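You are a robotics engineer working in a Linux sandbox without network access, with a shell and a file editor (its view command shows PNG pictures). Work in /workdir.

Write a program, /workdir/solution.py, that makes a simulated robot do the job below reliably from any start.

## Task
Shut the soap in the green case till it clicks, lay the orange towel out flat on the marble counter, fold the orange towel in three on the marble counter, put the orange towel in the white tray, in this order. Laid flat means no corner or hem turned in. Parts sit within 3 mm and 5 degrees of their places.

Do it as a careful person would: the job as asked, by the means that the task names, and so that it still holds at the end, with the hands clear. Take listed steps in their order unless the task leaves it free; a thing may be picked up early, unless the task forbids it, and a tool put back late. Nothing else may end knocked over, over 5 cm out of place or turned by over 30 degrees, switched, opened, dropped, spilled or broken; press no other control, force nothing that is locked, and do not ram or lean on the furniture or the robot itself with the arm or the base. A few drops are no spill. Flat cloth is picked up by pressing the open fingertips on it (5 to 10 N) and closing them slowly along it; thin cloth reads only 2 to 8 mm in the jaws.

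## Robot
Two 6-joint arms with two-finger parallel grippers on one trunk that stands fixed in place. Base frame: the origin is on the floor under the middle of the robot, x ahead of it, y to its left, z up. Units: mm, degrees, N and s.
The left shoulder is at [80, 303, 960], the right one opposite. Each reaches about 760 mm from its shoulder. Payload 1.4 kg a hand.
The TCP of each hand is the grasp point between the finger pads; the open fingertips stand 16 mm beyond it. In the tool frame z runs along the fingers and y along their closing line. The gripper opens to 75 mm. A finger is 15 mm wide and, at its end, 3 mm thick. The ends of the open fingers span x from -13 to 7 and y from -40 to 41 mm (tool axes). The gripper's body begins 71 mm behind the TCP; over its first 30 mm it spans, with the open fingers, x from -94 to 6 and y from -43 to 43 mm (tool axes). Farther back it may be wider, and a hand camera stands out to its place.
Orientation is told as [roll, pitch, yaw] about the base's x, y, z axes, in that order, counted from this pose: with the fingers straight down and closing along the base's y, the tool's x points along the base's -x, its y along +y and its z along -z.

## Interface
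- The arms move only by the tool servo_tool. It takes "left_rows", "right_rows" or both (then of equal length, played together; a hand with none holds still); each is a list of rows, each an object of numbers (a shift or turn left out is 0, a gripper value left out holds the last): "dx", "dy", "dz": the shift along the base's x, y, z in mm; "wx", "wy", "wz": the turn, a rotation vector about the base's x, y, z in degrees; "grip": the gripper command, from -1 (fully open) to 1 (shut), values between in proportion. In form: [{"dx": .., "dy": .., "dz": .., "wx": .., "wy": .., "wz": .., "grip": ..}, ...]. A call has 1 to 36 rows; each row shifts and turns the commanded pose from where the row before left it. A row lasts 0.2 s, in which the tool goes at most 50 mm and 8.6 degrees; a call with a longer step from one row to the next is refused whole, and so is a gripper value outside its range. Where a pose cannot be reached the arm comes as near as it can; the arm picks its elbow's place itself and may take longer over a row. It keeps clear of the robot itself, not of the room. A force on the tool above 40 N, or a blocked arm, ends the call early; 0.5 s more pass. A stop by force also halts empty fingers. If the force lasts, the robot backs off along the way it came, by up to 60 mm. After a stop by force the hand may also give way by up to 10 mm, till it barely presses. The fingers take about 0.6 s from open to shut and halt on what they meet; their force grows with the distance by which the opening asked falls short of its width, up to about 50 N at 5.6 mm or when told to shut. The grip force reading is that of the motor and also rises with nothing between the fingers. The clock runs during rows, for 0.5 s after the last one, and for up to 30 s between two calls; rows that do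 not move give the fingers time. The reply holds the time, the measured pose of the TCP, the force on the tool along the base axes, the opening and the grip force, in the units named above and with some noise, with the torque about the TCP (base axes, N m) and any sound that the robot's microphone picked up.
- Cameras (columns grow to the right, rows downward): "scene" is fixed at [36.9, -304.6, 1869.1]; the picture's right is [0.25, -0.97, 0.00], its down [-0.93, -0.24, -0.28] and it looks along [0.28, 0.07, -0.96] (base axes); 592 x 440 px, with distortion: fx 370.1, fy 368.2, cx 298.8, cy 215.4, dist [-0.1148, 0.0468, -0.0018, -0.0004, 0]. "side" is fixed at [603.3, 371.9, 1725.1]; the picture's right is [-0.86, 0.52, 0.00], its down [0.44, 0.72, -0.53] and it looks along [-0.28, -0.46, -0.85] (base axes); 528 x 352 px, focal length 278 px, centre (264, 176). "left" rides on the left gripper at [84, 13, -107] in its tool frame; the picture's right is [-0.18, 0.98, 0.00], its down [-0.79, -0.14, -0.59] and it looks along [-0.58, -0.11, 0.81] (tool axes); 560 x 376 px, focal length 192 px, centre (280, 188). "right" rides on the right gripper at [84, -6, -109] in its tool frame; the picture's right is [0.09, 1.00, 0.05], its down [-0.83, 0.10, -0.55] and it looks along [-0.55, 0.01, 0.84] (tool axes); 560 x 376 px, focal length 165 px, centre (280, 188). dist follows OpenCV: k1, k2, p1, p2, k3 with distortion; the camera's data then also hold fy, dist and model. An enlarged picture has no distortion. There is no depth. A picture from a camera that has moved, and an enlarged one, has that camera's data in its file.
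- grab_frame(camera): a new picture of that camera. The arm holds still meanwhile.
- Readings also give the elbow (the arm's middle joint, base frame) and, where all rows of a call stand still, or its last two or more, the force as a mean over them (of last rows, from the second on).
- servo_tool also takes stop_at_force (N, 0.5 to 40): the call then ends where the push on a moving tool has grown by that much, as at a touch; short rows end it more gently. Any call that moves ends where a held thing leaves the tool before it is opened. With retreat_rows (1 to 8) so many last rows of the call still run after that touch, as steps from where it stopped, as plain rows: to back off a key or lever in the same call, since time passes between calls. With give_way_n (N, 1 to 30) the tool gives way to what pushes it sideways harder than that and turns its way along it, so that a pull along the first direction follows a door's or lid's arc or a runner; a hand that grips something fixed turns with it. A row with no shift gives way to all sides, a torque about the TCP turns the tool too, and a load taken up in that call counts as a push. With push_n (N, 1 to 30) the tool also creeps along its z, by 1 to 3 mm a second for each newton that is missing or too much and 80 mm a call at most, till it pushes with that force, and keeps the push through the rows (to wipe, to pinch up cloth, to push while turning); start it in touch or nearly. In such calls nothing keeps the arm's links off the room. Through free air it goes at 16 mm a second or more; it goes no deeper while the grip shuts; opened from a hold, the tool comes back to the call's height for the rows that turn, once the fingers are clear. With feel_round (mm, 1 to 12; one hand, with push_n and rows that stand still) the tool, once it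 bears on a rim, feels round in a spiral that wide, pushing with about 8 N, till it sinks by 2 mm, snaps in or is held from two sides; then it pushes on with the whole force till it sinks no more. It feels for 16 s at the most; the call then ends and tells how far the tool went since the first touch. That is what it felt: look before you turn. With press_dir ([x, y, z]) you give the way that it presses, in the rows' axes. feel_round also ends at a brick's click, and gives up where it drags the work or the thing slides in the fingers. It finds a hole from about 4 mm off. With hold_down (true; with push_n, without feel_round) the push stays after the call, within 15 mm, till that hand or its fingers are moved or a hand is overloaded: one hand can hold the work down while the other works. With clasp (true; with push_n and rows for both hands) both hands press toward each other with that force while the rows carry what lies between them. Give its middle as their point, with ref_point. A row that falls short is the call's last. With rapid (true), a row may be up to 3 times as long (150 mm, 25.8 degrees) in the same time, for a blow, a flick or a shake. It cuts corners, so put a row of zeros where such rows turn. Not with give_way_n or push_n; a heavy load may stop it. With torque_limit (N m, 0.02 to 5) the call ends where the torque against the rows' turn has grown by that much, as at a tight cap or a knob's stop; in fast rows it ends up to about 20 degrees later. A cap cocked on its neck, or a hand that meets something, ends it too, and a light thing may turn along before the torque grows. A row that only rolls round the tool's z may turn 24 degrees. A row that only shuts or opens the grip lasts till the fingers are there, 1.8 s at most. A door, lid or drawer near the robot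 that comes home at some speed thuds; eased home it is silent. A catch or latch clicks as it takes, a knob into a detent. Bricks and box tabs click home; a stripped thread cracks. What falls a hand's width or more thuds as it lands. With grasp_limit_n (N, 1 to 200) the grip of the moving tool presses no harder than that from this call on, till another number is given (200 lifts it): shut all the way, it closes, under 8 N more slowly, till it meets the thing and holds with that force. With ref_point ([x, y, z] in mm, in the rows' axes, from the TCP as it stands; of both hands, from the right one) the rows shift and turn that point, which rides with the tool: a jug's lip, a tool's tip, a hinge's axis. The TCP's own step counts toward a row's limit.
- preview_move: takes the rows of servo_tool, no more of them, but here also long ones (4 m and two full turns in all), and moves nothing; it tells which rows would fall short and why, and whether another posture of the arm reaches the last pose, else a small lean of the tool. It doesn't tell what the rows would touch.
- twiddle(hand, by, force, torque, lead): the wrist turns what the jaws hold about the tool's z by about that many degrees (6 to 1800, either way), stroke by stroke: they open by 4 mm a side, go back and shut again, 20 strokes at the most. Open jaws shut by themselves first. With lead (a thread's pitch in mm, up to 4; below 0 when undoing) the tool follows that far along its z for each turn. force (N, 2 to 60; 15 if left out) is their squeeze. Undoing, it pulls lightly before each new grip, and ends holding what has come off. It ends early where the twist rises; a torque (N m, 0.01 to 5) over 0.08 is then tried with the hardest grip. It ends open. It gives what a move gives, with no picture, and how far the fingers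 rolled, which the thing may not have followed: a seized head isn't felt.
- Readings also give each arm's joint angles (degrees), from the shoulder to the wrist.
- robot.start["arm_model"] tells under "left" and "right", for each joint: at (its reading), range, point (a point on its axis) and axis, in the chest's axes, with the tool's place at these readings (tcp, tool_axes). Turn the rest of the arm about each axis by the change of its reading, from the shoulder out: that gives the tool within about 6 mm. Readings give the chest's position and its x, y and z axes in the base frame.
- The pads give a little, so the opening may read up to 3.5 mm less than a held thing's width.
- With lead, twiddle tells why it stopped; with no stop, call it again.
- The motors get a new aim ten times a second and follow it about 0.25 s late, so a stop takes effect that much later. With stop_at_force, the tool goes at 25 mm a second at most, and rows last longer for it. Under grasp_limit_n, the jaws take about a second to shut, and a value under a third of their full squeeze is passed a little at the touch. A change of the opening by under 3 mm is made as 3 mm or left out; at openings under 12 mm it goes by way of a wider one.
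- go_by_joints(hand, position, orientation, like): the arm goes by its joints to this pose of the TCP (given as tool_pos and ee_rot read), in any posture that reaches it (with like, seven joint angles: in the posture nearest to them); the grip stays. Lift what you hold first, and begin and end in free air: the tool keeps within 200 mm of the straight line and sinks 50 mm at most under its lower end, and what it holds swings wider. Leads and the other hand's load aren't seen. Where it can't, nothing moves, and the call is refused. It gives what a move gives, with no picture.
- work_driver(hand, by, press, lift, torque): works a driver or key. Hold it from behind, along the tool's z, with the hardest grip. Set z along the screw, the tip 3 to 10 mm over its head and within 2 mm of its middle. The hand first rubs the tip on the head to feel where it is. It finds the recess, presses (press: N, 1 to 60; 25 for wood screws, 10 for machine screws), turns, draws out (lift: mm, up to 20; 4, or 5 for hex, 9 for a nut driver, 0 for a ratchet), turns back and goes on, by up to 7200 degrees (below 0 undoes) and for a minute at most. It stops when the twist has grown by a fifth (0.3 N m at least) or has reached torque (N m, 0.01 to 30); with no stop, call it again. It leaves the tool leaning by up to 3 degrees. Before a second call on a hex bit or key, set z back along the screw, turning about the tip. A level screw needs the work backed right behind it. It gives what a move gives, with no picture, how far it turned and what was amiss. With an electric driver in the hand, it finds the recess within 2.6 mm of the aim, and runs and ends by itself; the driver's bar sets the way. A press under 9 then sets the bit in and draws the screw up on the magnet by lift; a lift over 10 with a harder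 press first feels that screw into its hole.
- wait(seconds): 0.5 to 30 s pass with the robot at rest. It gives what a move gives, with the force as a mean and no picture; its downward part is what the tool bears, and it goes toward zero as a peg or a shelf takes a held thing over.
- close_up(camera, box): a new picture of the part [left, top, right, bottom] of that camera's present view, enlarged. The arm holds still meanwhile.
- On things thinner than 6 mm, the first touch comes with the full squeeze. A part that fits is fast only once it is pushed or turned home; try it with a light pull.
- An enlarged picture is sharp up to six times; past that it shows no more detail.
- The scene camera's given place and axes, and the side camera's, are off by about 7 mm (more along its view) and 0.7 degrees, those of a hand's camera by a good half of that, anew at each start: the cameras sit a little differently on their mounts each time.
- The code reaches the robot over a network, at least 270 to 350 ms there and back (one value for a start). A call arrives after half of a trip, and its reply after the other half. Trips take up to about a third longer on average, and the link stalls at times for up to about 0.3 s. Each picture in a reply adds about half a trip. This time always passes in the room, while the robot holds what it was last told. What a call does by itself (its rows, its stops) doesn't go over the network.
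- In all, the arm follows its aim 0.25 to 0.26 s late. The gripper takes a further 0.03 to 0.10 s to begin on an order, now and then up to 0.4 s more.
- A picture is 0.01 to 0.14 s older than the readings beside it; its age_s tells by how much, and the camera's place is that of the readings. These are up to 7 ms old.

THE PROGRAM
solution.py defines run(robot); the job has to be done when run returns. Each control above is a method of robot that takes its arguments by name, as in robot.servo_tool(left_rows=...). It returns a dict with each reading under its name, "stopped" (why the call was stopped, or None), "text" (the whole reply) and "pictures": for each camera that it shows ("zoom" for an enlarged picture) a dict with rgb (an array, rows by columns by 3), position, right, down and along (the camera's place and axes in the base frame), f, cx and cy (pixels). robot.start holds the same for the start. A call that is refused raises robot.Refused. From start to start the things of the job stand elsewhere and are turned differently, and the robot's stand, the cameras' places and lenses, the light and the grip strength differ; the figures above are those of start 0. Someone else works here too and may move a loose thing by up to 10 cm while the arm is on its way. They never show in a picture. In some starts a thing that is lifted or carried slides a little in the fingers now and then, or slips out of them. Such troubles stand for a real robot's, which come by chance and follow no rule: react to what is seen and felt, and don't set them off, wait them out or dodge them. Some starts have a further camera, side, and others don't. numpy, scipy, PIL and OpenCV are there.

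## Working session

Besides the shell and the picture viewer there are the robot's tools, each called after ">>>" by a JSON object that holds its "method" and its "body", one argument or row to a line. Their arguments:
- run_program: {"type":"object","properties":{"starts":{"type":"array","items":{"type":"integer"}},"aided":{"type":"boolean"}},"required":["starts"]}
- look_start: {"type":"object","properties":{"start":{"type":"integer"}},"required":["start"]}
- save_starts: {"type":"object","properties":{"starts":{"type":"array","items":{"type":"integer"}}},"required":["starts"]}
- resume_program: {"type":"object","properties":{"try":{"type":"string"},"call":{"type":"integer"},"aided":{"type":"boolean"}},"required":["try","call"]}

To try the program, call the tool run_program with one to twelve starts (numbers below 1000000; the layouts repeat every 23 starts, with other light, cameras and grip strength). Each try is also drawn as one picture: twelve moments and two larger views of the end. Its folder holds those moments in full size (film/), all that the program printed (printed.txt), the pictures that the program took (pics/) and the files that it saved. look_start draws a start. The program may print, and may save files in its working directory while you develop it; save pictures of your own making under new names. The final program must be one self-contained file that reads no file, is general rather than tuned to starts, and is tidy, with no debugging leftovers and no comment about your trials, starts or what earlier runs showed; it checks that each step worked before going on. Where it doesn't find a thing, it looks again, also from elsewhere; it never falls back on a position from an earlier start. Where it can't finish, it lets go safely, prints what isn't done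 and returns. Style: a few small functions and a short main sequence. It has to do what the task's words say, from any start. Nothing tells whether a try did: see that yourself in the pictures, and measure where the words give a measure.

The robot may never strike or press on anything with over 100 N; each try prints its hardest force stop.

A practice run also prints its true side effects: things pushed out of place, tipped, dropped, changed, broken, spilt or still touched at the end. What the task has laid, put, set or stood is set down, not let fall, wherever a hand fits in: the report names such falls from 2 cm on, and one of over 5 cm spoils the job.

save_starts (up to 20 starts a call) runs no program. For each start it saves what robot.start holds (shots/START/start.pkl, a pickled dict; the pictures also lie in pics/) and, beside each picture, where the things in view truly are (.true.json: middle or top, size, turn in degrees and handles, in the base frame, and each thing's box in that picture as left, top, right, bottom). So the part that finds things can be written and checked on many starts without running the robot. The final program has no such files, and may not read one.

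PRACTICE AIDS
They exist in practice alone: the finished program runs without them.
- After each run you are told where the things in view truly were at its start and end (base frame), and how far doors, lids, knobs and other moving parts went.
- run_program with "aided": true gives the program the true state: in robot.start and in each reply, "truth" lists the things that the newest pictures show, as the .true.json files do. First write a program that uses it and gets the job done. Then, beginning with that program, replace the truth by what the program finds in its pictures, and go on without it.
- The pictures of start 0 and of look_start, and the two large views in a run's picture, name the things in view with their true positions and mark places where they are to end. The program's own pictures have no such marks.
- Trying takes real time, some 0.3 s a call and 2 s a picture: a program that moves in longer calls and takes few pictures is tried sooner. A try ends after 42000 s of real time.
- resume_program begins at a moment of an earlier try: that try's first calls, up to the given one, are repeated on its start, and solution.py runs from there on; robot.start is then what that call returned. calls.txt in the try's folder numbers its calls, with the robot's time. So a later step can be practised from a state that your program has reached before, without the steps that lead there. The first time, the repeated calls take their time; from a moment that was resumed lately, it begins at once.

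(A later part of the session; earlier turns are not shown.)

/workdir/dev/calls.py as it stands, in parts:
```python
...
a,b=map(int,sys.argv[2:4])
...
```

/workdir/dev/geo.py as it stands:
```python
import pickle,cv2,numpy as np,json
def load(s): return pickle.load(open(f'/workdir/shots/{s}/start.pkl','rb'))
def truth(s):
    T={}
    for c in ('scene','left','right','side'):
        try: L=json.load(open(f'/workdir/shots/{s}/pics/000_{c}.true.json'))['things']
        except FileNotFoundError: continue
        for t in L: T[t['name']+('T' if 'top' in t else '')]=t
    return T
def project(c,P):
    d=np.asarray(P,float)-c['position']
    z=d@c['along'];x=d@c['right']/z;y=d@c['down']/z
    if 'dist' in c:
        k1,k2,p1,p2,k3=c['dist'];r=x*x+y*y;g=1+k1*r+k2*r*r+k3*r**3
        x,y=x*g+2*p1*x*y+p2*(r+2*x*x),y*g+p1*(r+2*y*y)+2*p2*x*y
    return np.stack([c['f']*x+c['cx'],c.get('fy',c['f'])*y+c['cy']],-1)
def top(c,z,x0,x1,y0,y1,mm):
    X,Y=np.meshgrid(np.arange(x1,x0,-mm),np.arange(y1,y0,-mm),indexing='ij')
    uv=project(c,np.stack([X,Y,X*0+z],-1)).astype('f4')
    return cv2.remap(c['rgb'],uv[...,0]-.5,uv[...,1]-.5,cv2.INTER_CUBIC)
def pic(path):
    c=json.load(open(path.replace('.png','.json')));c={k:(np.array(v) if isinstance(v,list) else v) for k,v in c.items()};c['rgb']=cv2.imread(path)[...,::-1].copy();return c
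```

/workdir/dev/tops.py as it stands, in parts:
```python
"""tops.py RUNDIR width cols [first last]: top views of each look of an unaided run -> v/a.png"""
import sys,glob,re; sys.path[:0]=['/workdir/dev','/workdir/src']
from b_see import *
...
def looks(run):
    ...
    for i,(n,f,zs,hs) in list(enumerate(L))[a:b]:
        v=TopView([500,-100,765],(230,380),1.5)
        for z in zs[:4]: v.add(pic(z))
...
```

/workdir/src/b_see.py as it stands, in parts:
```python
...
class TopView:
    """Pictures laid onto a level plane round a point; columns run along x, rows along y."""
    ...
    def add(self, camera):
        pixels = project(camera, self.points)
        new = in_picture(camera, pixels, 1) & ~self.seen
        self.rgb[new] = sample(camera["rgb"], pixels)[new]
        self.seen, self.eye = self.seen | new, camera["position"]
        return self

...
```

View /workdir/runs/111_start171/film.png

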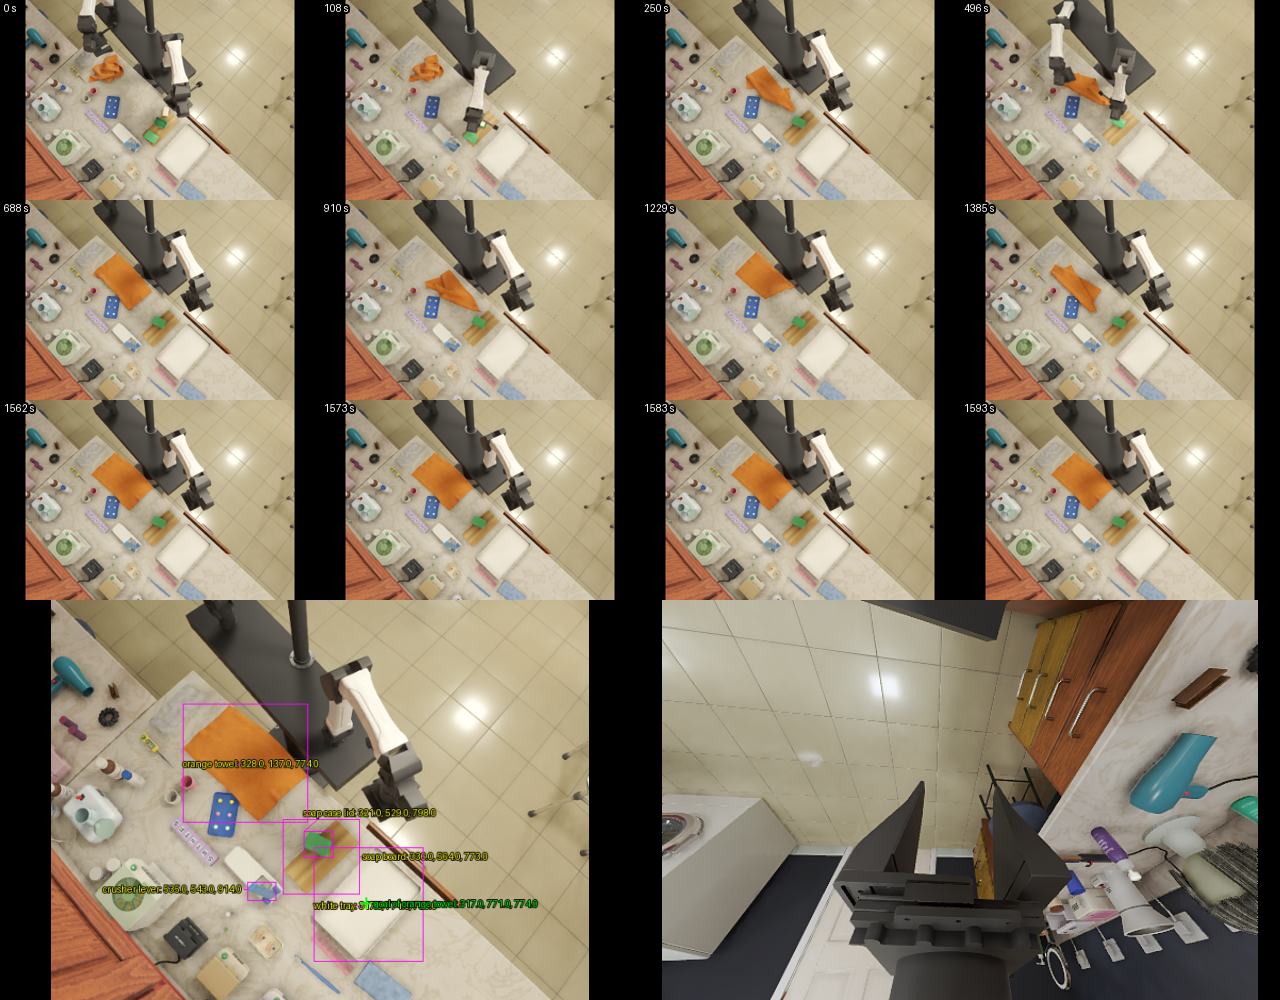

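```bash
cd /workdir/dev && sed -i 's/v=TopView(\[500,-100,765\],(230,380),1.5)/v=TopView([float(os.environ.get("X",500)),float(os.environ.get("Y",-100)),765],(230,380),1.5)/; s/^import sys,glob,re;/import sys,glob,re,os;/' tops.py && X=330 Y=150 python tops.py 111_start171 200 8 4 999; cat ../src/d_towel.py
```

```text
44
from c_counter import *


# ---------------------------------------------------------------- the towel

Corner = namedtuple("Corner", "flaw place inward angle")
Oblong = namedtuple("Oblong", "middle yaw deep wide gap")
Pinch = namedtuple("Pinch", "flaw hand corner tip yaw lean opening turn")
CROWDED = 50                                 # the flaw of a pinch that is only made for want of any other


def cloth_corners(view):
    """The corners of the towel's outline, the cleanest right angles first."""
    edge = ndimage.gaussian_filter1d(outline(view.towel), 1.0, axis=0, mode="wrap")
    run = np.r_[0, np.cumsum(np.linalg.norm(np.diff(edge, axis=0), axis=1))]
    edge = view.place(np.column_stack([np.interp(np.arange(0, run[-1], 1 / view.step), run, c) for c in edge.T]))
    chord = np.linalg.norm(np.roll(edge, 14, 0) - np.roll(edge, -14, 0), axis=1)
    creases = ndimage.gaussian_gradient_magnitude(np.log(view.rgb[..., 1] + 6), 1.5)
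    inner, corners = grown(view.towel, -5), []
    for i in np.flatnonzero((chord < 25) & (chord == ndimage.minimum_filter1d(chord, 21, mode="wrap"))):
        legs = [edge[(i + way * np.arange(3, 26)) % len(edge)] for way in (1, -1)]
        ways = [unit(leg[-6:].mean(0) - leg[:6].mean(0)) for leg in legs]
        inward = unit(ways[0] + ways[1])
        near = inner & (np.linalg.norm(view.points - edge[i] - 25 * inward, axis=-1) < 20)
        if view.towel[np.linalg.norm(view.points - edge[i] - 8 * inward, axis=-1) < 2].sum() < 5 or near.sum() < 100:
            continue
        bow = sum(np.std(np.cross(leg - leg[0], way)[:, 2]) for leg, way in zip(legs, ways))
        angle = np.degrees(np.arccos(ways[0] @ ways[1]))
        flaw = abs(angle - 90) / 20 + bow / 1.5 + np.percentile(creases[near], 95) / 0.06
        corners.append(Corner(flaw, edge[i], heading(inward), angle))
    return sorted(corners, key=lambda corner: corner.flaw)


def openness(view):
    return len(view.cloth) / (LENGTH * WIDTH)


def farthest(view, direction):
    return view.cloth[np.argmax(view.cloth @ direction)]


def towel_end(view, place, flaw=1.5):
    """The end of the towel at this place of its outline, as a Corner."""
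    near = view.cloth[np.linalg.norm(view.cloth - place, axis=1) < 55]
    return Corner(flaw, place, heading(near.mean(0) - place), 360 * len(near) * view.step**2 / (np.pi * 55**2))


def towel_ends(view):
    """The left and the right end of a towel that lies drawn out."""
    left = farthest(view, toward(90))
    right = view.cloth[np.argmax(np.linalg.norm(view.cloth - left, axis=1))]
    return towel_end(view, left), towel_end(view, right)


def hidden_hem(view, start, end):
    """The share of the best nearly straight line between two corners along which no hem shows."""
    along, across = np.meshgrid(np.linspace(0.04, 0.96, 70), np.arange(-50.0, 51), indexing="ij")
    places = start + along[..., None] * (end - start) + across[..., None] * unit(np.cross(UP, end - start))
    tones = sample(blur(np.log(view.rgb[..., 1] + 6) - view.towel, 0.8), view.pixel(places))
    costs = np.clip(1.3 - np.abs(np.gradient(tones, axis=1)) / 0.04, 0, 1)
    costs[[0, -1]] += np.maximum(np.abs(across[0]) - 14, 0)
    total, bend = costs[0], 0.04 * np.subtract.outer(across[0], across[0])**2
    for cost in costs[1:]:
        total = cost + (total + bend).min(1)
    return total.min() / len(costs)


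def crowding(counter, tip, yaw, lean):
    """How much is in the way of a pinch: the counter's edge, other things, the soap case, the tray's rim."""
    place, axes = counter.local(tip), rot(UP * (yaw - counter.yaw))
    count = int(place[0] < 3 + 22 * abs(axes[0, 1]))
    for points, behind in ((counter.things, 15), (counter.case, 170 if lean > 25 else 15), (counter.rim, 25)):
        ahead, aside, _ = ((points - place) @ axes).T
        count += np.any((np.abs(aside) < 44) & (-behind < ahead) & (ahead < 40 - lean / 2))
    return count


def least_lean(hand, tip, yaw):
    """How far a hand turned to this yaw has to lean to set both fingertips down at tip; infinite if it cannot."""
    for lean in range(0, 41, 5):
        if min(hand.slack(tip + UP * rise, tool_axes(yaw, lean)) for rise in (-10, 50)) > 2:
            return lean
    return np.inf


def plan_pinch(counter, hand, corner, turn, goal):
    """The best Pinch at a corner that leaves the wrist room to turn it so far on the way to goal, or None."""
    tip, pointed, options = corner.place + 33 * toward(corner.inward), corner.angle < 75, []
    for yaw in heading(tip - hand.root) + np.arange(-110, 111, 10):
        lean, facing = least_lean(hand, tip, yaw), np.cos(np.radians(yaw - corner.inward))
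        if lean < np.inf:
            flaw = (1 - facing**2) * (4.0 if pointed else 1.5) + 0.3 * max(facing, 0) + lean / 40
            flaw += CROWDED * crowding(counter, tip, yaw, lean)
            flaw += max(abs(yaw + turn - heading(goal - hand.root)) - 105, 0) / 40
            options.append(Pinch(flaw, hand, corner, tip, yaw, lean, 64 if pointed else 56, turn))
    return min(options, key=lambda option: option.flaw, default=None)


def is_roomy(plan):
    return bool(plan) and plan.flaw < CROWDED


def poise(counter, hand, tip, axes, opening):
    """Brings the fingertips, so far open, above a spot."""
    rows = hand.travel(tip + 60 * UP, axes)
    hand.play([rows[0] | grip_row(opening)] + rows[1:])
    hand.sight(counter.chart)


def press(hand, tip, axes=None):
    """Sets the fingertips down on the spot below them."""
    hand.move(tip + 25 * UP, axes, 100)
    hand.settle(2.5, 2)
    hand.move(tip - 5 * UP, axes, 50)
    DBG("press", hand, tip)


def pinch(counter, plan):
    """Presses the open fingertips on the cloth and shuts them along it; tells whether they hold it."""
    hand, axes = plan.hand, tool_axes(plan.yaw, plan.lean)
    poise(counter, hand, plan.tip, hand.leaning(plan.tip + 60 * UP, axes), plan.opening)
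    press(hand, plan.tip, axes)
    if not hand.play([grip_row(plan.opening * share) for share in (0.75, 0.5, 0.25, 0)], grasp_limit_n=200):
        hand.play([grip_row(0)])
    DBG("shut", hand)
    return hand.width() > 2.4


def carry_rows(hand, tips, yaw):
    """Rows through these places of the fingertips, turning to upright at this yaw on the way."""
    start = hand.goal[1]
    tilt = unit(np.cross(-UP, start[:, 2])) * np.degrees(np.arccos(min(-start[2, 2], 1)))
    first = hand.aim[0] + wrapped(heading((rot(-tilt) @ start)[:, 1]) - 90 - hand.aim[0])
    reach = heading(tips[-1] - hand.root)
    last = reach + np.clip((first if yaw is None else yaw) - reach, -112, 112)
    shares = np.arange(1, len(tips) + 1) / len(tips)
    turns = [rot(tilt * (1 - share)) @ tool_axes(first + (last - first) * share) for share in shares]
    return hand.through([hand.joints(tip, hand.leaning(tip, axes)) for tip, axes in zip(tips, turns)])


def carry(hands, *stations, yaws=None, speed=150.0):
    """Moves the fingertips of these hands in step through stations, each of which has a place for every hand."""
    rows = [[] for _ in hands]
    for tips in stations:
        count = 1 + int(max(np.linalg.norm(tip - hand.goal[0]) for hand, tip in zip(hands, tips)) / (0.2 * speed))
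        for hand, tip, yaw, own in zip(hands, tips, yaws or [None, None], rows):
            own += carry_rows(hand, np.linspace(hand.goal[0], tip, max(count, 18 if yaws else 1) + 1)[1:], yaw)
    return together(hands, rows)


def let_go(hands):
    together(hands, [[grip_row(58)]] * len(hands))
    carry(hands, [hand.goal[0] + 90 * UP for hand in hands])


def depths_at(counter, hand, side, distances):
    """The depths at which this side of the counter is so far from the arm's root."""
    depth, own, _ = counter.local(hand.root)
    return depth + np.sqrt(np.maximum(np.square(distances) - (side - own)**2, 0))


def easy_depth(counter, hand, side):
    return np.clip(depths_at(counter, hand, side, 605), 35, 100)


def trail(counter, hand):
    """The way along which this hand can best trail the hanging towel onto the counter, to the left hand's reach."""
    (depth, side, _), last = counter.local(hand.root), easy_depth(counter, counter.hands[0], counter.end - 65)
    start = max(counter.end - 540, side - np.sqrt(max(690**2 - (100 - depth)**2, 0)))
    stop = min(counter.end - 65, side + np.sqrt(max(650**2 - (100 - depth)**2, 0)))
    return [counter.at(100 + share**3 * (last - 100), start + share * (stop - start), height)
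            for share, height in ((0, 450), (0.22, 370), (0.82, 45), (1, 20))]


def trail_down(counter, hand, yaw):
    """Lifts the towel that the hand holds till it hangs free, and trails it onto the counter."""
    way = trail(counter, hand)
    carry([hand], way[:1], yaws=[yaw])
    carry([hand], way[1:2], way[2:3], speed=240)
    carry([hand], way[3:], yaws=[yaw - 90])
    let_go([hand])
    return way[-1:]


def put_down(counter, hands):
    """Lays the towel down if a hand still holds it, and frees the hands; returns where that hand lets go."""
    holder = next((hand for hand in hands[::-1] if 2 < hand.width() < 25 and counter.local(hand.goal[0])[2] > 60), None)
    for hand in hands:
        if hand is not holder:
            let_go([hand])
            park([hand])
    return trail_down(counter, holder, holder.yaw()) if holder else []


def draw_out(counter, hands, corners):
    """Lifts the towel by the best of these corners and trails it along the counter; returns where that is put down."""
    options = []
    for hand, corner, lap in product(hands, corners, (-360, 0, 360)):
        way = trail(counter, hand)
        plan = plan_pinch(counter, hand, corner, wrapped(counter.yaw - corner.inward) + lap, way[0])
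        if plan:
            options.append((corner.flaw + 0.4 * plan.flaw + max(380 - (way[-1] - way[0])[1], 0) / 30, plan))
    if not options:
        raise Failed("the towel is out of reach")
    _, plan = min(options, key=lambda option: option[0])
    lift = 150 if counter.local(plan.tip)[1] < counter.end else 380
    if pinch(counter, plan) and carry([plan.hand], [plan.tip + lift * UP]):
        return trail_down(counter, plan.hand, plan.yaw + plan.turn)
    return put_down(counter, [plan.hand])


def stretch(counter, plans):
    """Lifts two pinched corners and parts them till the cloth between is taut; returns half their distance."""
    hands, yaws, least = [plan.hand for plan in plans], [plan.yaw + plan.turn for plan in plans], np.inf
    for half in np.arange(np.linalg.norm(plans[0].tip - plans[1].tip) / 2 - 20, 225, 8):
        if not carry(hands, [counter.at(100, counter.middle + side, 280) for side in (half, -half)], yaws=yaws):
            return None
        lag = 2 * half - np.linalg.norm(hands[0].pose()[0] - hands[1].pose()[0])
        least, yaws = min(least, lag), None
        DBG("say", "  |", round(2 * half), round(lag))
        if lag > least + 12:
            return half - (lag - least - 5) / 2
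    return half


def sweep(counter, hand, side, toward_robot):
    """The way along which a hand, at this side of the counter, lays the hanging towel down.

    Toward the robot it starts with a quick drop, so that the lower hem lands while it still swings behind."""
    far, (inner, outer) = counter.far, np.maximum(depths_at(counter, hand, side, [150, 630]), [-40, 60])
    if toward_robot:
        way = zip(far - np.array([15, 15, 25, 68, 155, 190, 220]), (270, 235, 188, 164, 125, 83, 20))
    else:
        way = (inner, 250), (inner, 170), (min(far - 100, outer), 50), (min(far - 30, outer), 20)
    return [counter.at(depth, side, height) for depth, height in way]


def spread(counter, plans, toward_robot):
    """Stretches the towel between two corners and lays it down; returns where these are put down.

    Corners too far apart for a hem are laid away from the robot, lest a flap drag the towel off the counter."""
    hands = [plan.hand for plan in plans]
    lifted = all(pinch(counter, plan) for plan in plans) and carry(hands, [hand.goal[0] + 100 * UP for hand in hands])
    half = lifted and stretch(counter, plans)
    if half:
        if toward_robot and 2 * half > np.interp(openness(counter.view), [0.4, 0.6, 0.8], [335, 368, 385]):
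            toward_robot, yaws = False, [plan.yaw + plan.turn + turn for plan, turn in zip(plans, (-45, 45))]
            carry(hands, [counter.at(100, counter.middle + side, 280) for side in (half, -half)], yaws=yaws)
        sides = min(counter.middle, counter.end - 65 - half) + np.array([half, -half])
        stations = list(zip(*[sweep(counter, hand, side, toward_robot) for hand, side in zip(hands, sides)]))
        if carry(hands, *stations[:2]) and carry(hands, *stations[2:], speed=245 if toward_robot else 200):
            carry(hands, [tip - 18 * UP for tip in stations[-1]], speed=60)
            let_go(hands)
            return stations[-1]
    return put_down(counter, hands)


def lies_behind(left, right):
    """Whether the cloth runs away from the robot at the cleaner of these two corners."""
    return np.cross(right.place - left.place, toward(min(left, right, key=lambda corner: corner.flaw).inward))[2] > 0


def plan_pair(counter, hands, corners, inward):
    """Pinches for both hands at two corners that are to be turned till they point inward by this angle, or None."""
    plans = [plan_pinch(counter, hand, corner, wrapped(counter.yaw - sign * inward - corner.inward),
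                        counter.at(100, counter.middle + sign * 165))
             for hand, corner, sign in zip(hands, corners, (1, -1))]
    return plans if all(map(is_roomy, plans)) else None


def free_hems(view, held, stuck):
    """The left and right ends of the long hems that lie free, the surest first.

    The corners by which the towel was last held count as second best, and not as a pair if that left it stuck."""
    corners, options = cloth_corners(view), []
    corners += [end._replace(flaw=3) for end in towel_ends(view)
                if all(np.linalg.norm(end.place - corner.place) > 25 for corner in corners)]
    for tip in held:
        for i in np.flatnonzero([np.linalg.norm(corner.place - tip) < 70 for corner in corners])[:1]:
            corners[i] = corners[i]._replace(flaw=np.clip(corners[i].flaw, 1.3 if stuck else 1.1, 1.5))
    for left, right in product(corners, corners):
        way, (clean, other) = right.place - left.place, sorted([left, right], key=lambda corner: corner.flaw)
        askew = abs(abs(wrapped(heading(way) - clean.inward, 180)) - 45)
        if -65 < np.linalg.norm(way) - LENGTH < 22 and way[1] < -150 and clean.flaw < 1.2 and askew < 16:
            hidden = hidden_hem(view, left.place, right.place)
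            DBG("say", "  pair", np.round([np.linalg.norm(way), 100 * hidden]))
            if hidden < 0.2:
                options.append((clean.flaw + 0.4 * min(other.flaw, 3) + 5 * hidden + askew / 15, (left, right)))
    return [hem for _, hem in sorted(options, key=lambda option: option[0])]


def plan_hem(counter, hands, hems):
    """Pinches at the two ends of the first of these hems that the hands can take, or None."""
    return next(filter(None, (plan_pair(counter, hands, hem, 45 if lies_behind(*hem) else 135) for hem in hems)), None)


def tow(counter, hands, hem):
    """Lets the other hand drag the end of a hem toward the hand that cannot pinch it; tells whether it has tried."""
    for hand, other, corner, side in zip(hands, hands[::-1], hem, (counter.end - 65, counter.middle - 165)):
        goal = counter.at(easy_depth(counter, hand, side), side)
        own, plan = (plan_pinch(counter, either, corner, 0, goal) for either in (hand, other))
        if is_roomy(plan) and not is_roomy(own):
            DBG("say", "  tow", counter.local(goal).round())
            goal = plan.tip + (goal - plan.tip) / max(np.linalg.norm(goal - plan.tip) / 120, 1)
            if pinch(counter, plan):
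                carry([other], [plan.tip + 25 * UP], [goal + 25 * UP], [goal + 5 * UP], speed=100)
            let_go([other])
            return True
    return False


def rectangle(counter):
    """The Oblong that the towel's outline makes; its gap is how far the cloth stays from the worst corner."""
    view, middle = counter.view, counter.view.cloth.mean(0)
    angle = counter.yaw + wrapped(cv2.minAreaRect(outline(view.towel))[2] - counter.yaw, 90)
    local = (view.cloth - middle) @ rot(UP * angle)
    size = np.sqrt(12) * local.std(0)
    gap = max((size.sum() / 2 - (local @ [a, b, 0]).max()) / np.sqrt(2) for a in (1, -1) for b in (1, -1))
    return Oblong(middle, angle, size[0], size[1], gap)


def ripple(view):
    """How strongly ridges shade the towel: about 0.05 where it lies smooth."""
    weight, tone = np.float32(grown(view.towel, -6)), np.log(view.rgb[..., 1] + 6)
    fine, coarse = (blur(tone * weight, sigma) / (blur(weight, sigma) + 1e-3) for sigma in (2.5, 14))
    return np.percentile(np.abs(fine - coarse)[weight > 0], 99.5)


def bluntness(view, yaw):
    """How much the bluntest corner of the spread towel lacks of a sharp tip, as where that is turned in."""
    areas, depths = np.arange(300, 4000), [np.sort(view.cloth @ toward(yaw + turn)) for turn in range(45, 360, 90)]
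    return max(b / a / 2 for a, b, _ in (np.polyfit(depth[areas] - depth[0], areas, 2) for depth in depths))


def lies_flat(view, shape, leeway):
    """Whether the towel shows its whole face, without ridges, and all four corners."""
    lack = 1 - openness(view)
    whole = lack < 0 or lack < 0.026 * leeway and ripple(view) < 0.13 * leeway
    return whole and shape.gap < 12 * leeway and bluntness(view, shape.yaw) < 9.5 * leeway


def poise_to_slide(counter, hand, spot, shift, opening):
    """Poises the hand over a spot. Far out it is shut and lies on its side, which keeps its camera off the counter."""
    reach = heading(spot - hand.root)
    ways = [(tool_axes(reach, lean), opening) for lean in range(5, 36, 5)]
    ways += [(tool_axes(reach + 80, lean, reach), 0) for lean in range(10, 66, 5)]
    places = spot - 20 * UP, spot + 25 * UP, spot + shift - 20 * UP, spot + shift + 25 * UP
    reaching = (way for way in ways if min(hand.slack(tip, way[0]) for tip in places) > 3)
    poise(counter, hand, spot, *next(reaching, ways[-1]))


def slide(hand, spot, shift, force):
    """Presses on the thing at the spot below the fingertips and slides it, for as long as they stay on it."""
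    press(hand, spot)
    goal, left = hand.pose()[0] + shift, np.linalg.norm(shift)
    going = hand.play(hand.bear_down(force) + [{}])
    for _ in range(7 + int(left / 7)):
        if not going or left < 4 or (hand.goal[0] - goal) @ unit(shift) > 40 or hand.pose()[0][2] < spot[2] - 10:
            break
        jammed = np.linalg.norm(hand.reply[hand.side + "_contact_force"]) > 15 + force
        DBG("say", "  |", hand.reply[hand.side + "_contact_force"], round(left))
        step = 2.5 * UP if jammed else min(left + 4, 10) * unit(shift)
        going = hand.play(hand.reach(hand.goal[0] + step, speed=55))
        left = (goal - hand.pose()[0]) @ unit(shift)
    DBG("true", hand, "slid")
    hand.play(hand.reach(np.r_[hand.pose()[0][:2], hand.goal[0][2]]) + hand.bear_down(0) + hand.rise())


def smooth(counter, hands, shape):
    """Slides a hem of the spread towel outward where it is rucked up or overhangs; tells whether there was need."""
    (depths, sides, _), pulls = counter.local(counter.view.cloth).T, []
    for offset, weight in ((0, 1.4), (150, 1), (-150, 1)):
        side = sides.mean() + offset
        near, far = np.percentile(depths[np.abs(sides - side) < 25], [0.5, 99.5])
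        lack = max(min(WIDTH + 6 - (far - near), 120 * (ripple(counter.view) - 0.08)), 0)
        overhang = WIDTH - far if near < -3 else 0
        pulls.append((weight, min(counter.far - far, lack + overhang), counter.at(far - 30, side), 1))
        pulls.append((weight * 0.8, min(near + 12, lack), counter.at(near + 35, side), -1))
    _, length, spot, sign = max(pulls, key=lambda pull: pull[0] * pull[1])
    if length > 7:
        hand, shift = nearest(hands, spot), sign * length * toward(shape.yaw)
        DBG("say", "  smooth", sign * length.round())
        poise_to_slide(counter, hand, spot, shift, 50)
        slide(hand, spot, shift, 4)
    return length > 7


def shake_out(counter, hands, held):
    """Spreads the towel by its ends if it lies drawn out, or else draws it out; returns where it was let go."""
    view = counter.view
    corners, ends = cloth_corners(view), towel_ends(view)
    if len(held) == 1:
        pair = np.linalg.norm(ends[0].place - ends[1].place) > 350 and plan_pair(counter, hands, ends, 90)
        if pair:
            return spread(counter, pair, False)
        corners.append(ends[1]._replace(flaw=0))
    corners += [towel_end(view, farthest(view, toward(way)), 5) for way in range(0, 360, 60)]
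    corners.append(Corner(9, view.cloth.mean(0) - 33 * toward(0), 0, 180))
    return draw_out(counter, hands, [corner for corner in corners
                                     if all(np.linalg.norm(corner.place - tip) > 70 for tip in held)])


def lay_out(counter, hands):
    """Works at the towel until it lies flat: by a free hem for as long as that opens it further, or else afresh."""
    held, strokes, spreads, before, towed = [], 0, 0, 0.0, False
    for attempt in range(DBG("tries", 70)):
        view, shape = counter.look(), rectangle(counter)
        share = openness(view)
        DBG("look", counter)
        spread_out = share > 0.72 and shape.gap < 25 and shape.wide > LENGTH - 30
        if spread_out and strokes < 4 and smooth(counter, hands, shape):
            strokes += 1
            continue
        if spread_out and lies_flat(view, shape, 1 + attempt / 100):
            return
        gaining = spreads < 5 and share > min(1.1 * before, 0.8)
        hems = free_hems(view, held, share < 1.03 * before) if gaining else []
        plans, strokes = plan_hem(counter, hands, hems), 0
        towed = not plans and not towed and any(tow(counter, hands, hem) for hem in hems)
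        if plans:
            held = spread(counter, plans, lies_behind(*[plan.corner for plan in plans]))
            spreads, before = spreads + 1, share * (len(held) == 2)
        elif towed:
            before = 0.0
        else:
            held, spreads, before = shake_out(counter, hands, held), 0, 0.0
    raise Failed("the towel does not lie flat")
```

View /workdir/v/a.png

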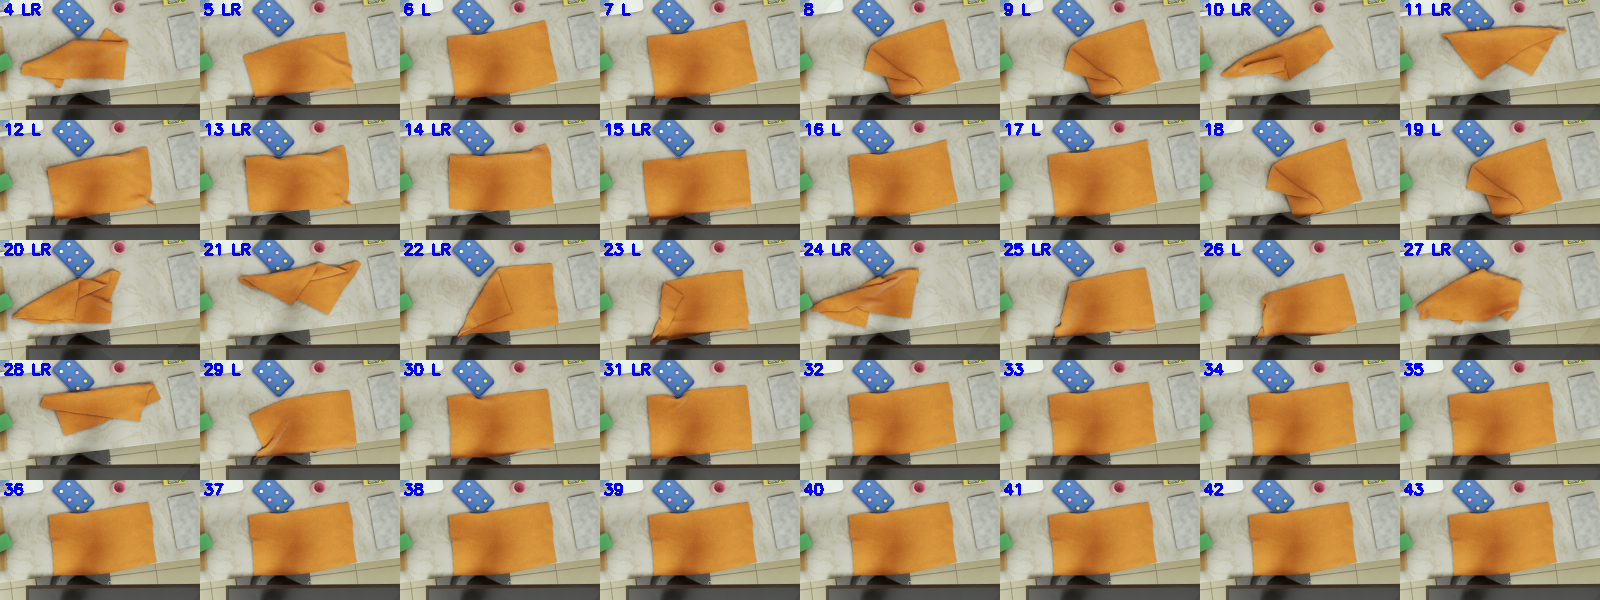

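```bash
cd /workdir/dev && cat > tops2.py <<'EOF'
"""tops2.py RUNDIR x y i j k ...: chosen looks, large"""
import sys; sys.path[:0]=['/workdir/dev','/workdir/src']
from tops import *
L=looks(sys.argv[1]);ims=[]
X,Y=float(sys.argv[2]),float(sys.argv[3])
for i in map(int,sys.argv[4:]):
    n,f,zs,hs=L[i]
    v=TopView([X,Y,765],(190,260),1.0)
    for z in zs[:6]: v.add(pic(z))
    v.add(pic(f));im=v.rgb.astype('u1').transpose(1,0,2)[::-1,::-1,::-1].copy()
    cv2.putText(im,f'{i} {hs} pic {n}',(3,14),0,.5,(255,0,0),2);ims.append(im)
ims+=[ims[0]*0]*(-len(ims)%3)
cv2.imwrite('/workdir/v/a.png',np.vstack([np.hstack(ims[i:i+3]) for i in range(0,len(ims),3)]))
EOF
python tops2.py 111_start171 330 150 6 7 8 16 17 18; cat calls.py; ls ../runs/111_start171; head -c 600 ../runs/111_start171/calls.txt
```

```text
import sys
L=[l.split() for l in open(f'/workdir/runs/{sys.argv[1]}/calls.txt') if l[0].isdigit()]
a,b=map(int,sys.argv[2:4])
print(*[f'{l[0]}:{l[3][0]}{float(l[1])-float(k[1]):.1f}' for k,l in zip(L[a-2:b],L[a-1:b])])
calls.txt
film
film.png
pics
printed.txt
solution.py
1 4.9 s servo_tool
2 5.2 s grab_frame
3 6.0 s grab_frame
4 6.5 s close_up
5 7.0 s close_up
6 7.5 s close_up
7 8.0 s close_up
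8 8.6 s grab_frame
9 9.2 s close_up
10 9.7 s close_up
11 10.2 s close_up
12 10.7 s close_up
13 11.2 s close_up
14 11.7 s close_up
15 12.2 s close_up
16 16.7 s servo_tool
17 17.1 s close_up
18 17.6 s grab_frame
19 21.0 s servo_tool
20 22.9 s servo_tool
21 26.9 s servo_tool
22 35.0 s servo_tool
23 36.0 s servo_tool
24 36.3 s close_up
25 36.8 s grab_frame
26 40.2 s servo_tool
27 42.1 s servo_tool
28 49.8 s servo_tool
29 50.1 s close_up
30 50.6 s close_up
31 51.0 s close_up
```

View /workdir/v/a.png

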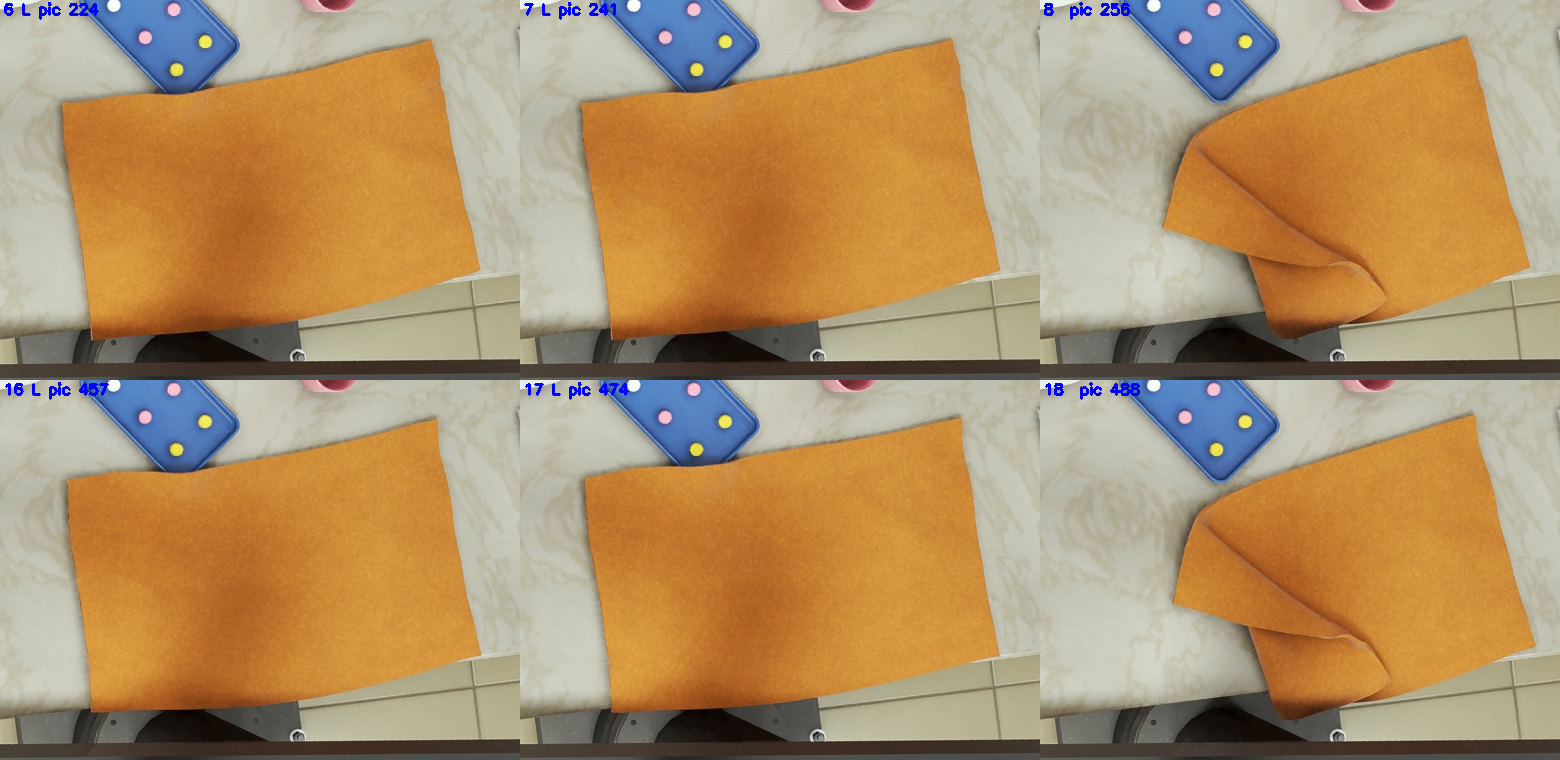

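```bash
cd /workdir/dev && cat spy_tail.py; echo ------; cat fresh_tail.py; echo ------; cat harness.py; echo -----; cat hooks.py 2>/dev/null | head -20; cat peek2.py
```

```text
_together, _log, _n = together, open('spy.txt', 'w'), [0]
np.set_printoptions(precision=1, suppress=True)
def together(arms, row_lists, **options):
    a = arms[0]; t0 = a.reply['time_s']; goal = a.goal[0].copy()
    ok = _together(arms, row_lists, **options); r = a.reply; _n[0] += 1
    import traceback
    who = '/'.join(f.name[:7] for f in traceback.extract_stack()[-6:-1] if f.name not in ('play', 'move', 'run', 'shut_soap'))
    T = {t['name']: t for t in r.get('truth', []) if 'centre' in t}
    odd = [l for l in r['text'].split('\n') if l and not l.startswith(('left_', 'right_', 'time_s', 'chest'))]
    print('%.0f' % r['time_s'], a.side[0], who, '' if ok else 'STOP', 'err', a.pose()[0] - goal, 'bias', a.bias, 'F%.0f' % np.linalg.norm(r[a.side + '_contact_force']), 'w%.0f' % a.width(),
          *[(np.int32(T[n]['centre']).tolist(), T[n]['tilt']) for n in ('green soap case', 'soap case lid') if n in T], ' '.join(odd)[:150], file=_log, flush=True)
    if 'press_h' in who and _n[0] > 0 and len(row_lists[0]) <= 3 and a.pose()[0][2] > 835: raise Failed('enough')
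    return ok
------

def run(robot):
    np.set_printoptions(precision=1, suppress=True)
    robot.start['pictures'] = {c: robot.grab_frame(camera=c)['pictures'][c] for c in ('scene', 'left', 'right')}
    hands = Hand(robot, "left"), Hand(robot, "right")
    counter = Counter(robot, hands)
    for hand in hands:
        calibrate(counter, hand)
    def logged(name):
        f = globals()[name]
        def g(*a):
            out = f(*a); T = {t['name']: t for t in robot.grab_frame(camera='scene')['truth'] if 'centre' in t}
            print(name, *[(np.int32(T[n]['centre']).tolist(), T[n]['tilt']) for n in ('soap case lid',) if n in T]); return out
        globals()[name] = g
    for name in ('topple', 'slide_part', 'move_part', 'put_lid_on', 'put_soap_in'): logged(name)
    try: shut_soap(counter, hands); print('click')
    except Failed as e: print(e)
------
import sys; sys.path[:0]=['/workdir/dev','/workdir/src']
from g_main import *
from hooks import wrap,S
import pickle,dbg
def setup(robot):
    H=Hand(robot,'left'),Hand(robot,'right')
    if robot.start['time_s']>5:
        d,hs=pickle.load(open('/workdir/dev/cal%d.pkl'%dbg.startno(),'rb'));C=Counter.__new__(Counter);C.start=-np.inf;C.__dict__.update(d,robot=robot,hands=H)
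        for h,x in zip(H,hs): h.error,h.doubt,h.mount=x;h.resync()
        C.look();S['C']=C;H[0].post=H[1].post=C.find_post()
        return C,H
    C=S['C']=Counter(robot,H)
    for h in H: calibrate(C,h)
    pickle.dump(({k:v for k,v in C.__dict__.items() if k not in('robot','hands','view')},[(h.error,h.doubt,h.mount) for h in H]),open('cal.pkl','wb'))
    print('room',C.end.round(),C.middle.round(),C.far.round(),'robot',C.local(np.zeros(3)))
    return C,H
@wrap
def run(robot):
    C,H=setup(robot)
    try: shut_soap(C,H);S['say']='click %ds'%max(h.reply['time_s'] for h in H)
    except Failed as e: S['say']=str(e)
    stow_towel(C,H);S['say']+=' done %ds'%max(h.reply['time_s'] for h in H)
-----
import numpy as np,pickle,sys,traceback
import dbg
S={'n':0}
def DBG(what,*a):
    if what=='variant': return dbg.startno()%2
    if what=='press':
        h,tip=a;p,R=h.pose();print('  pinch',h.side,'at',S['C'].local(tip)[:2].round(),'yaw',round((h.yaw()+180)%360-180),'lean',round(np.degrees(np.arccos(-h.goal[1][2,2]*.99999))),'err',p-tip,h.reply[h.side+'_contact_force'][2],end=' ')
        if S.get('oc') is not None: d=np.linalg.norm((S['oc']-tip)[:,:2],axis=1);print('c%d %.0f'%(d.argmin(),d.min()),end=' ')
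    if what=='where':
        t=dbg.things(S['robot'].grab_frame(camera='scene')).get('orange towel');C=S['C']
        print('   tip',C.local(a[0].pose()[0]).astype(int),*(C.local(np.array(t['own_corners'])).astype(int) if t else []))
    if what=='say': print(*a)
    if what=='stopped' and len(a)>1: open('short.txt','a').write(a[0]['text']+repr(a[1])+'\n')
    if what=='stopped': print('stopped:',(a[0]['stopped'] or '')[:75],[l for l in a[0]['text'].split('\n') if 'out of reach' in l])
    if what=='shut': print('w',a[0].width())
    if what=='snap': print();dbg.snap(S['robot'],*a)
    if what=='look':
        C,cs=a[:2];S['C']=C;v=C.view;t=dbg.things(S['robot'].grab_frame(camera='scene')).get('orange towel');S['n']+=1
        dbg.draw(v,'look %s'%(t and t['lies_open']),cs,*a[2:]);S['oc']=t and np.array(t['own_corners'])
        print('LOOK d%d'%dbg._n[0],v.towel.sum(),*([t['lies_open'],t['top_z'],C.local(S['oc']).astype(int).tolist()] if t else []))
import numpy as np
def run(robot):
    r=robot.start;T={t['name']:t for t in robot.grab_frame(camera='scene')['truth']+r['truth'] if 'centre' in t}
    for s in('left','right'): print(s,r[s+'_tool_pos'],r[s+'_ee_rot'],r[s+'_contact_force'],r[s+'_gripper_width'],r[s+'_joint angles'])
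    print([l for l in r['text'].split('\n') if not l.startswith(('left_','right_','chest'))],r.get('stopped'),r.get('heard'),[(n[:10],T[n]['centre'],T[n]['yaw'],T[n]['tilt']) for n in('green soap case','soap case lid') if n in T])
```

```bash
cd /workdir/dev && cat ../src/hooks.py 2>/dev/null | head -80; ls *.py | tr '\n' ' '; ls cal*.pkl | tr '\n' ' '; python - <<'EOF'
L=[l.split() for l in open('/workdir/runs/111_start171/calls.txt') if l[0].isdigit()]
# map picture numbers to calls
import glob
fs=sorted(glob.glob('/workdir/runs/111_start171/pics/*.png'),key=lambda f:int(f.split('/')[-1].split('_')[0]))
print(len(fs),len(L),sum(l[3]!='servo_tool' for l in L))
n=0
for l in L:
    if l[3]!='servo_tool':
        n+=1
        if n in(224,241,256,457,474,488): print(n,l)
EOF
```

```text
build.py calls.py dbg.py e1.py ed.py exp_flat1.py exp_flat2.py fake.py fresh_tail.py geo.py h_base.py h_tray.py harness.py hooks.py keys.py lib.py looks.py mont.py peek.py peek2.py pick.py seq.py sheet.py sheet2.py soap_only.py soaps.py spy_tail.py st.py t1.py t10.py t100.py t101.py t102.py t103.py t104.py t11.py t12.py t13.py t14.py t15.py t16.py t17.py t18.py t19.py t2.py t20.py t21.py t22.py t23.py t24.py t25.py t26.py t27.py t3.py t4.py t40.py t41.py t42.py t43.py t44.py t45.py t46.py t47.py t48.py t49.py t5.py t50.py t6.py t60.py t61.py t62.py t63.py t64.py t7.py t70.py t71.py t72.py t73.py t74.py t75.py t8.py t80.py t81.py t82.py t83.py t84.py t85.py t86.py t87.py t88.py t89.py t9.py t90.py t91.py t92.py t93.py t94.py t95.py t96.py t97.py t98.py t99.py tops.py tops2.py trays.py x_fold.py x_press.py x_stack.py x_stack2.py cal115.pkl cal117.pkl cal120.pkl cal121.pkl cal127.pkl cal13.pkl cal132.pkl cal15.pkl cal18.pkl cal2.pkl cal27.pkl cal3.pkl cal30.pkl cal45.pkl cal5.pkl 302 841 298
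224 ['721', '1453.6', 's', 'close_up']
241 ['784', '1563.1', 's', 'close_up']
256 ['799', '1571.1', 's', 'close_up']
```

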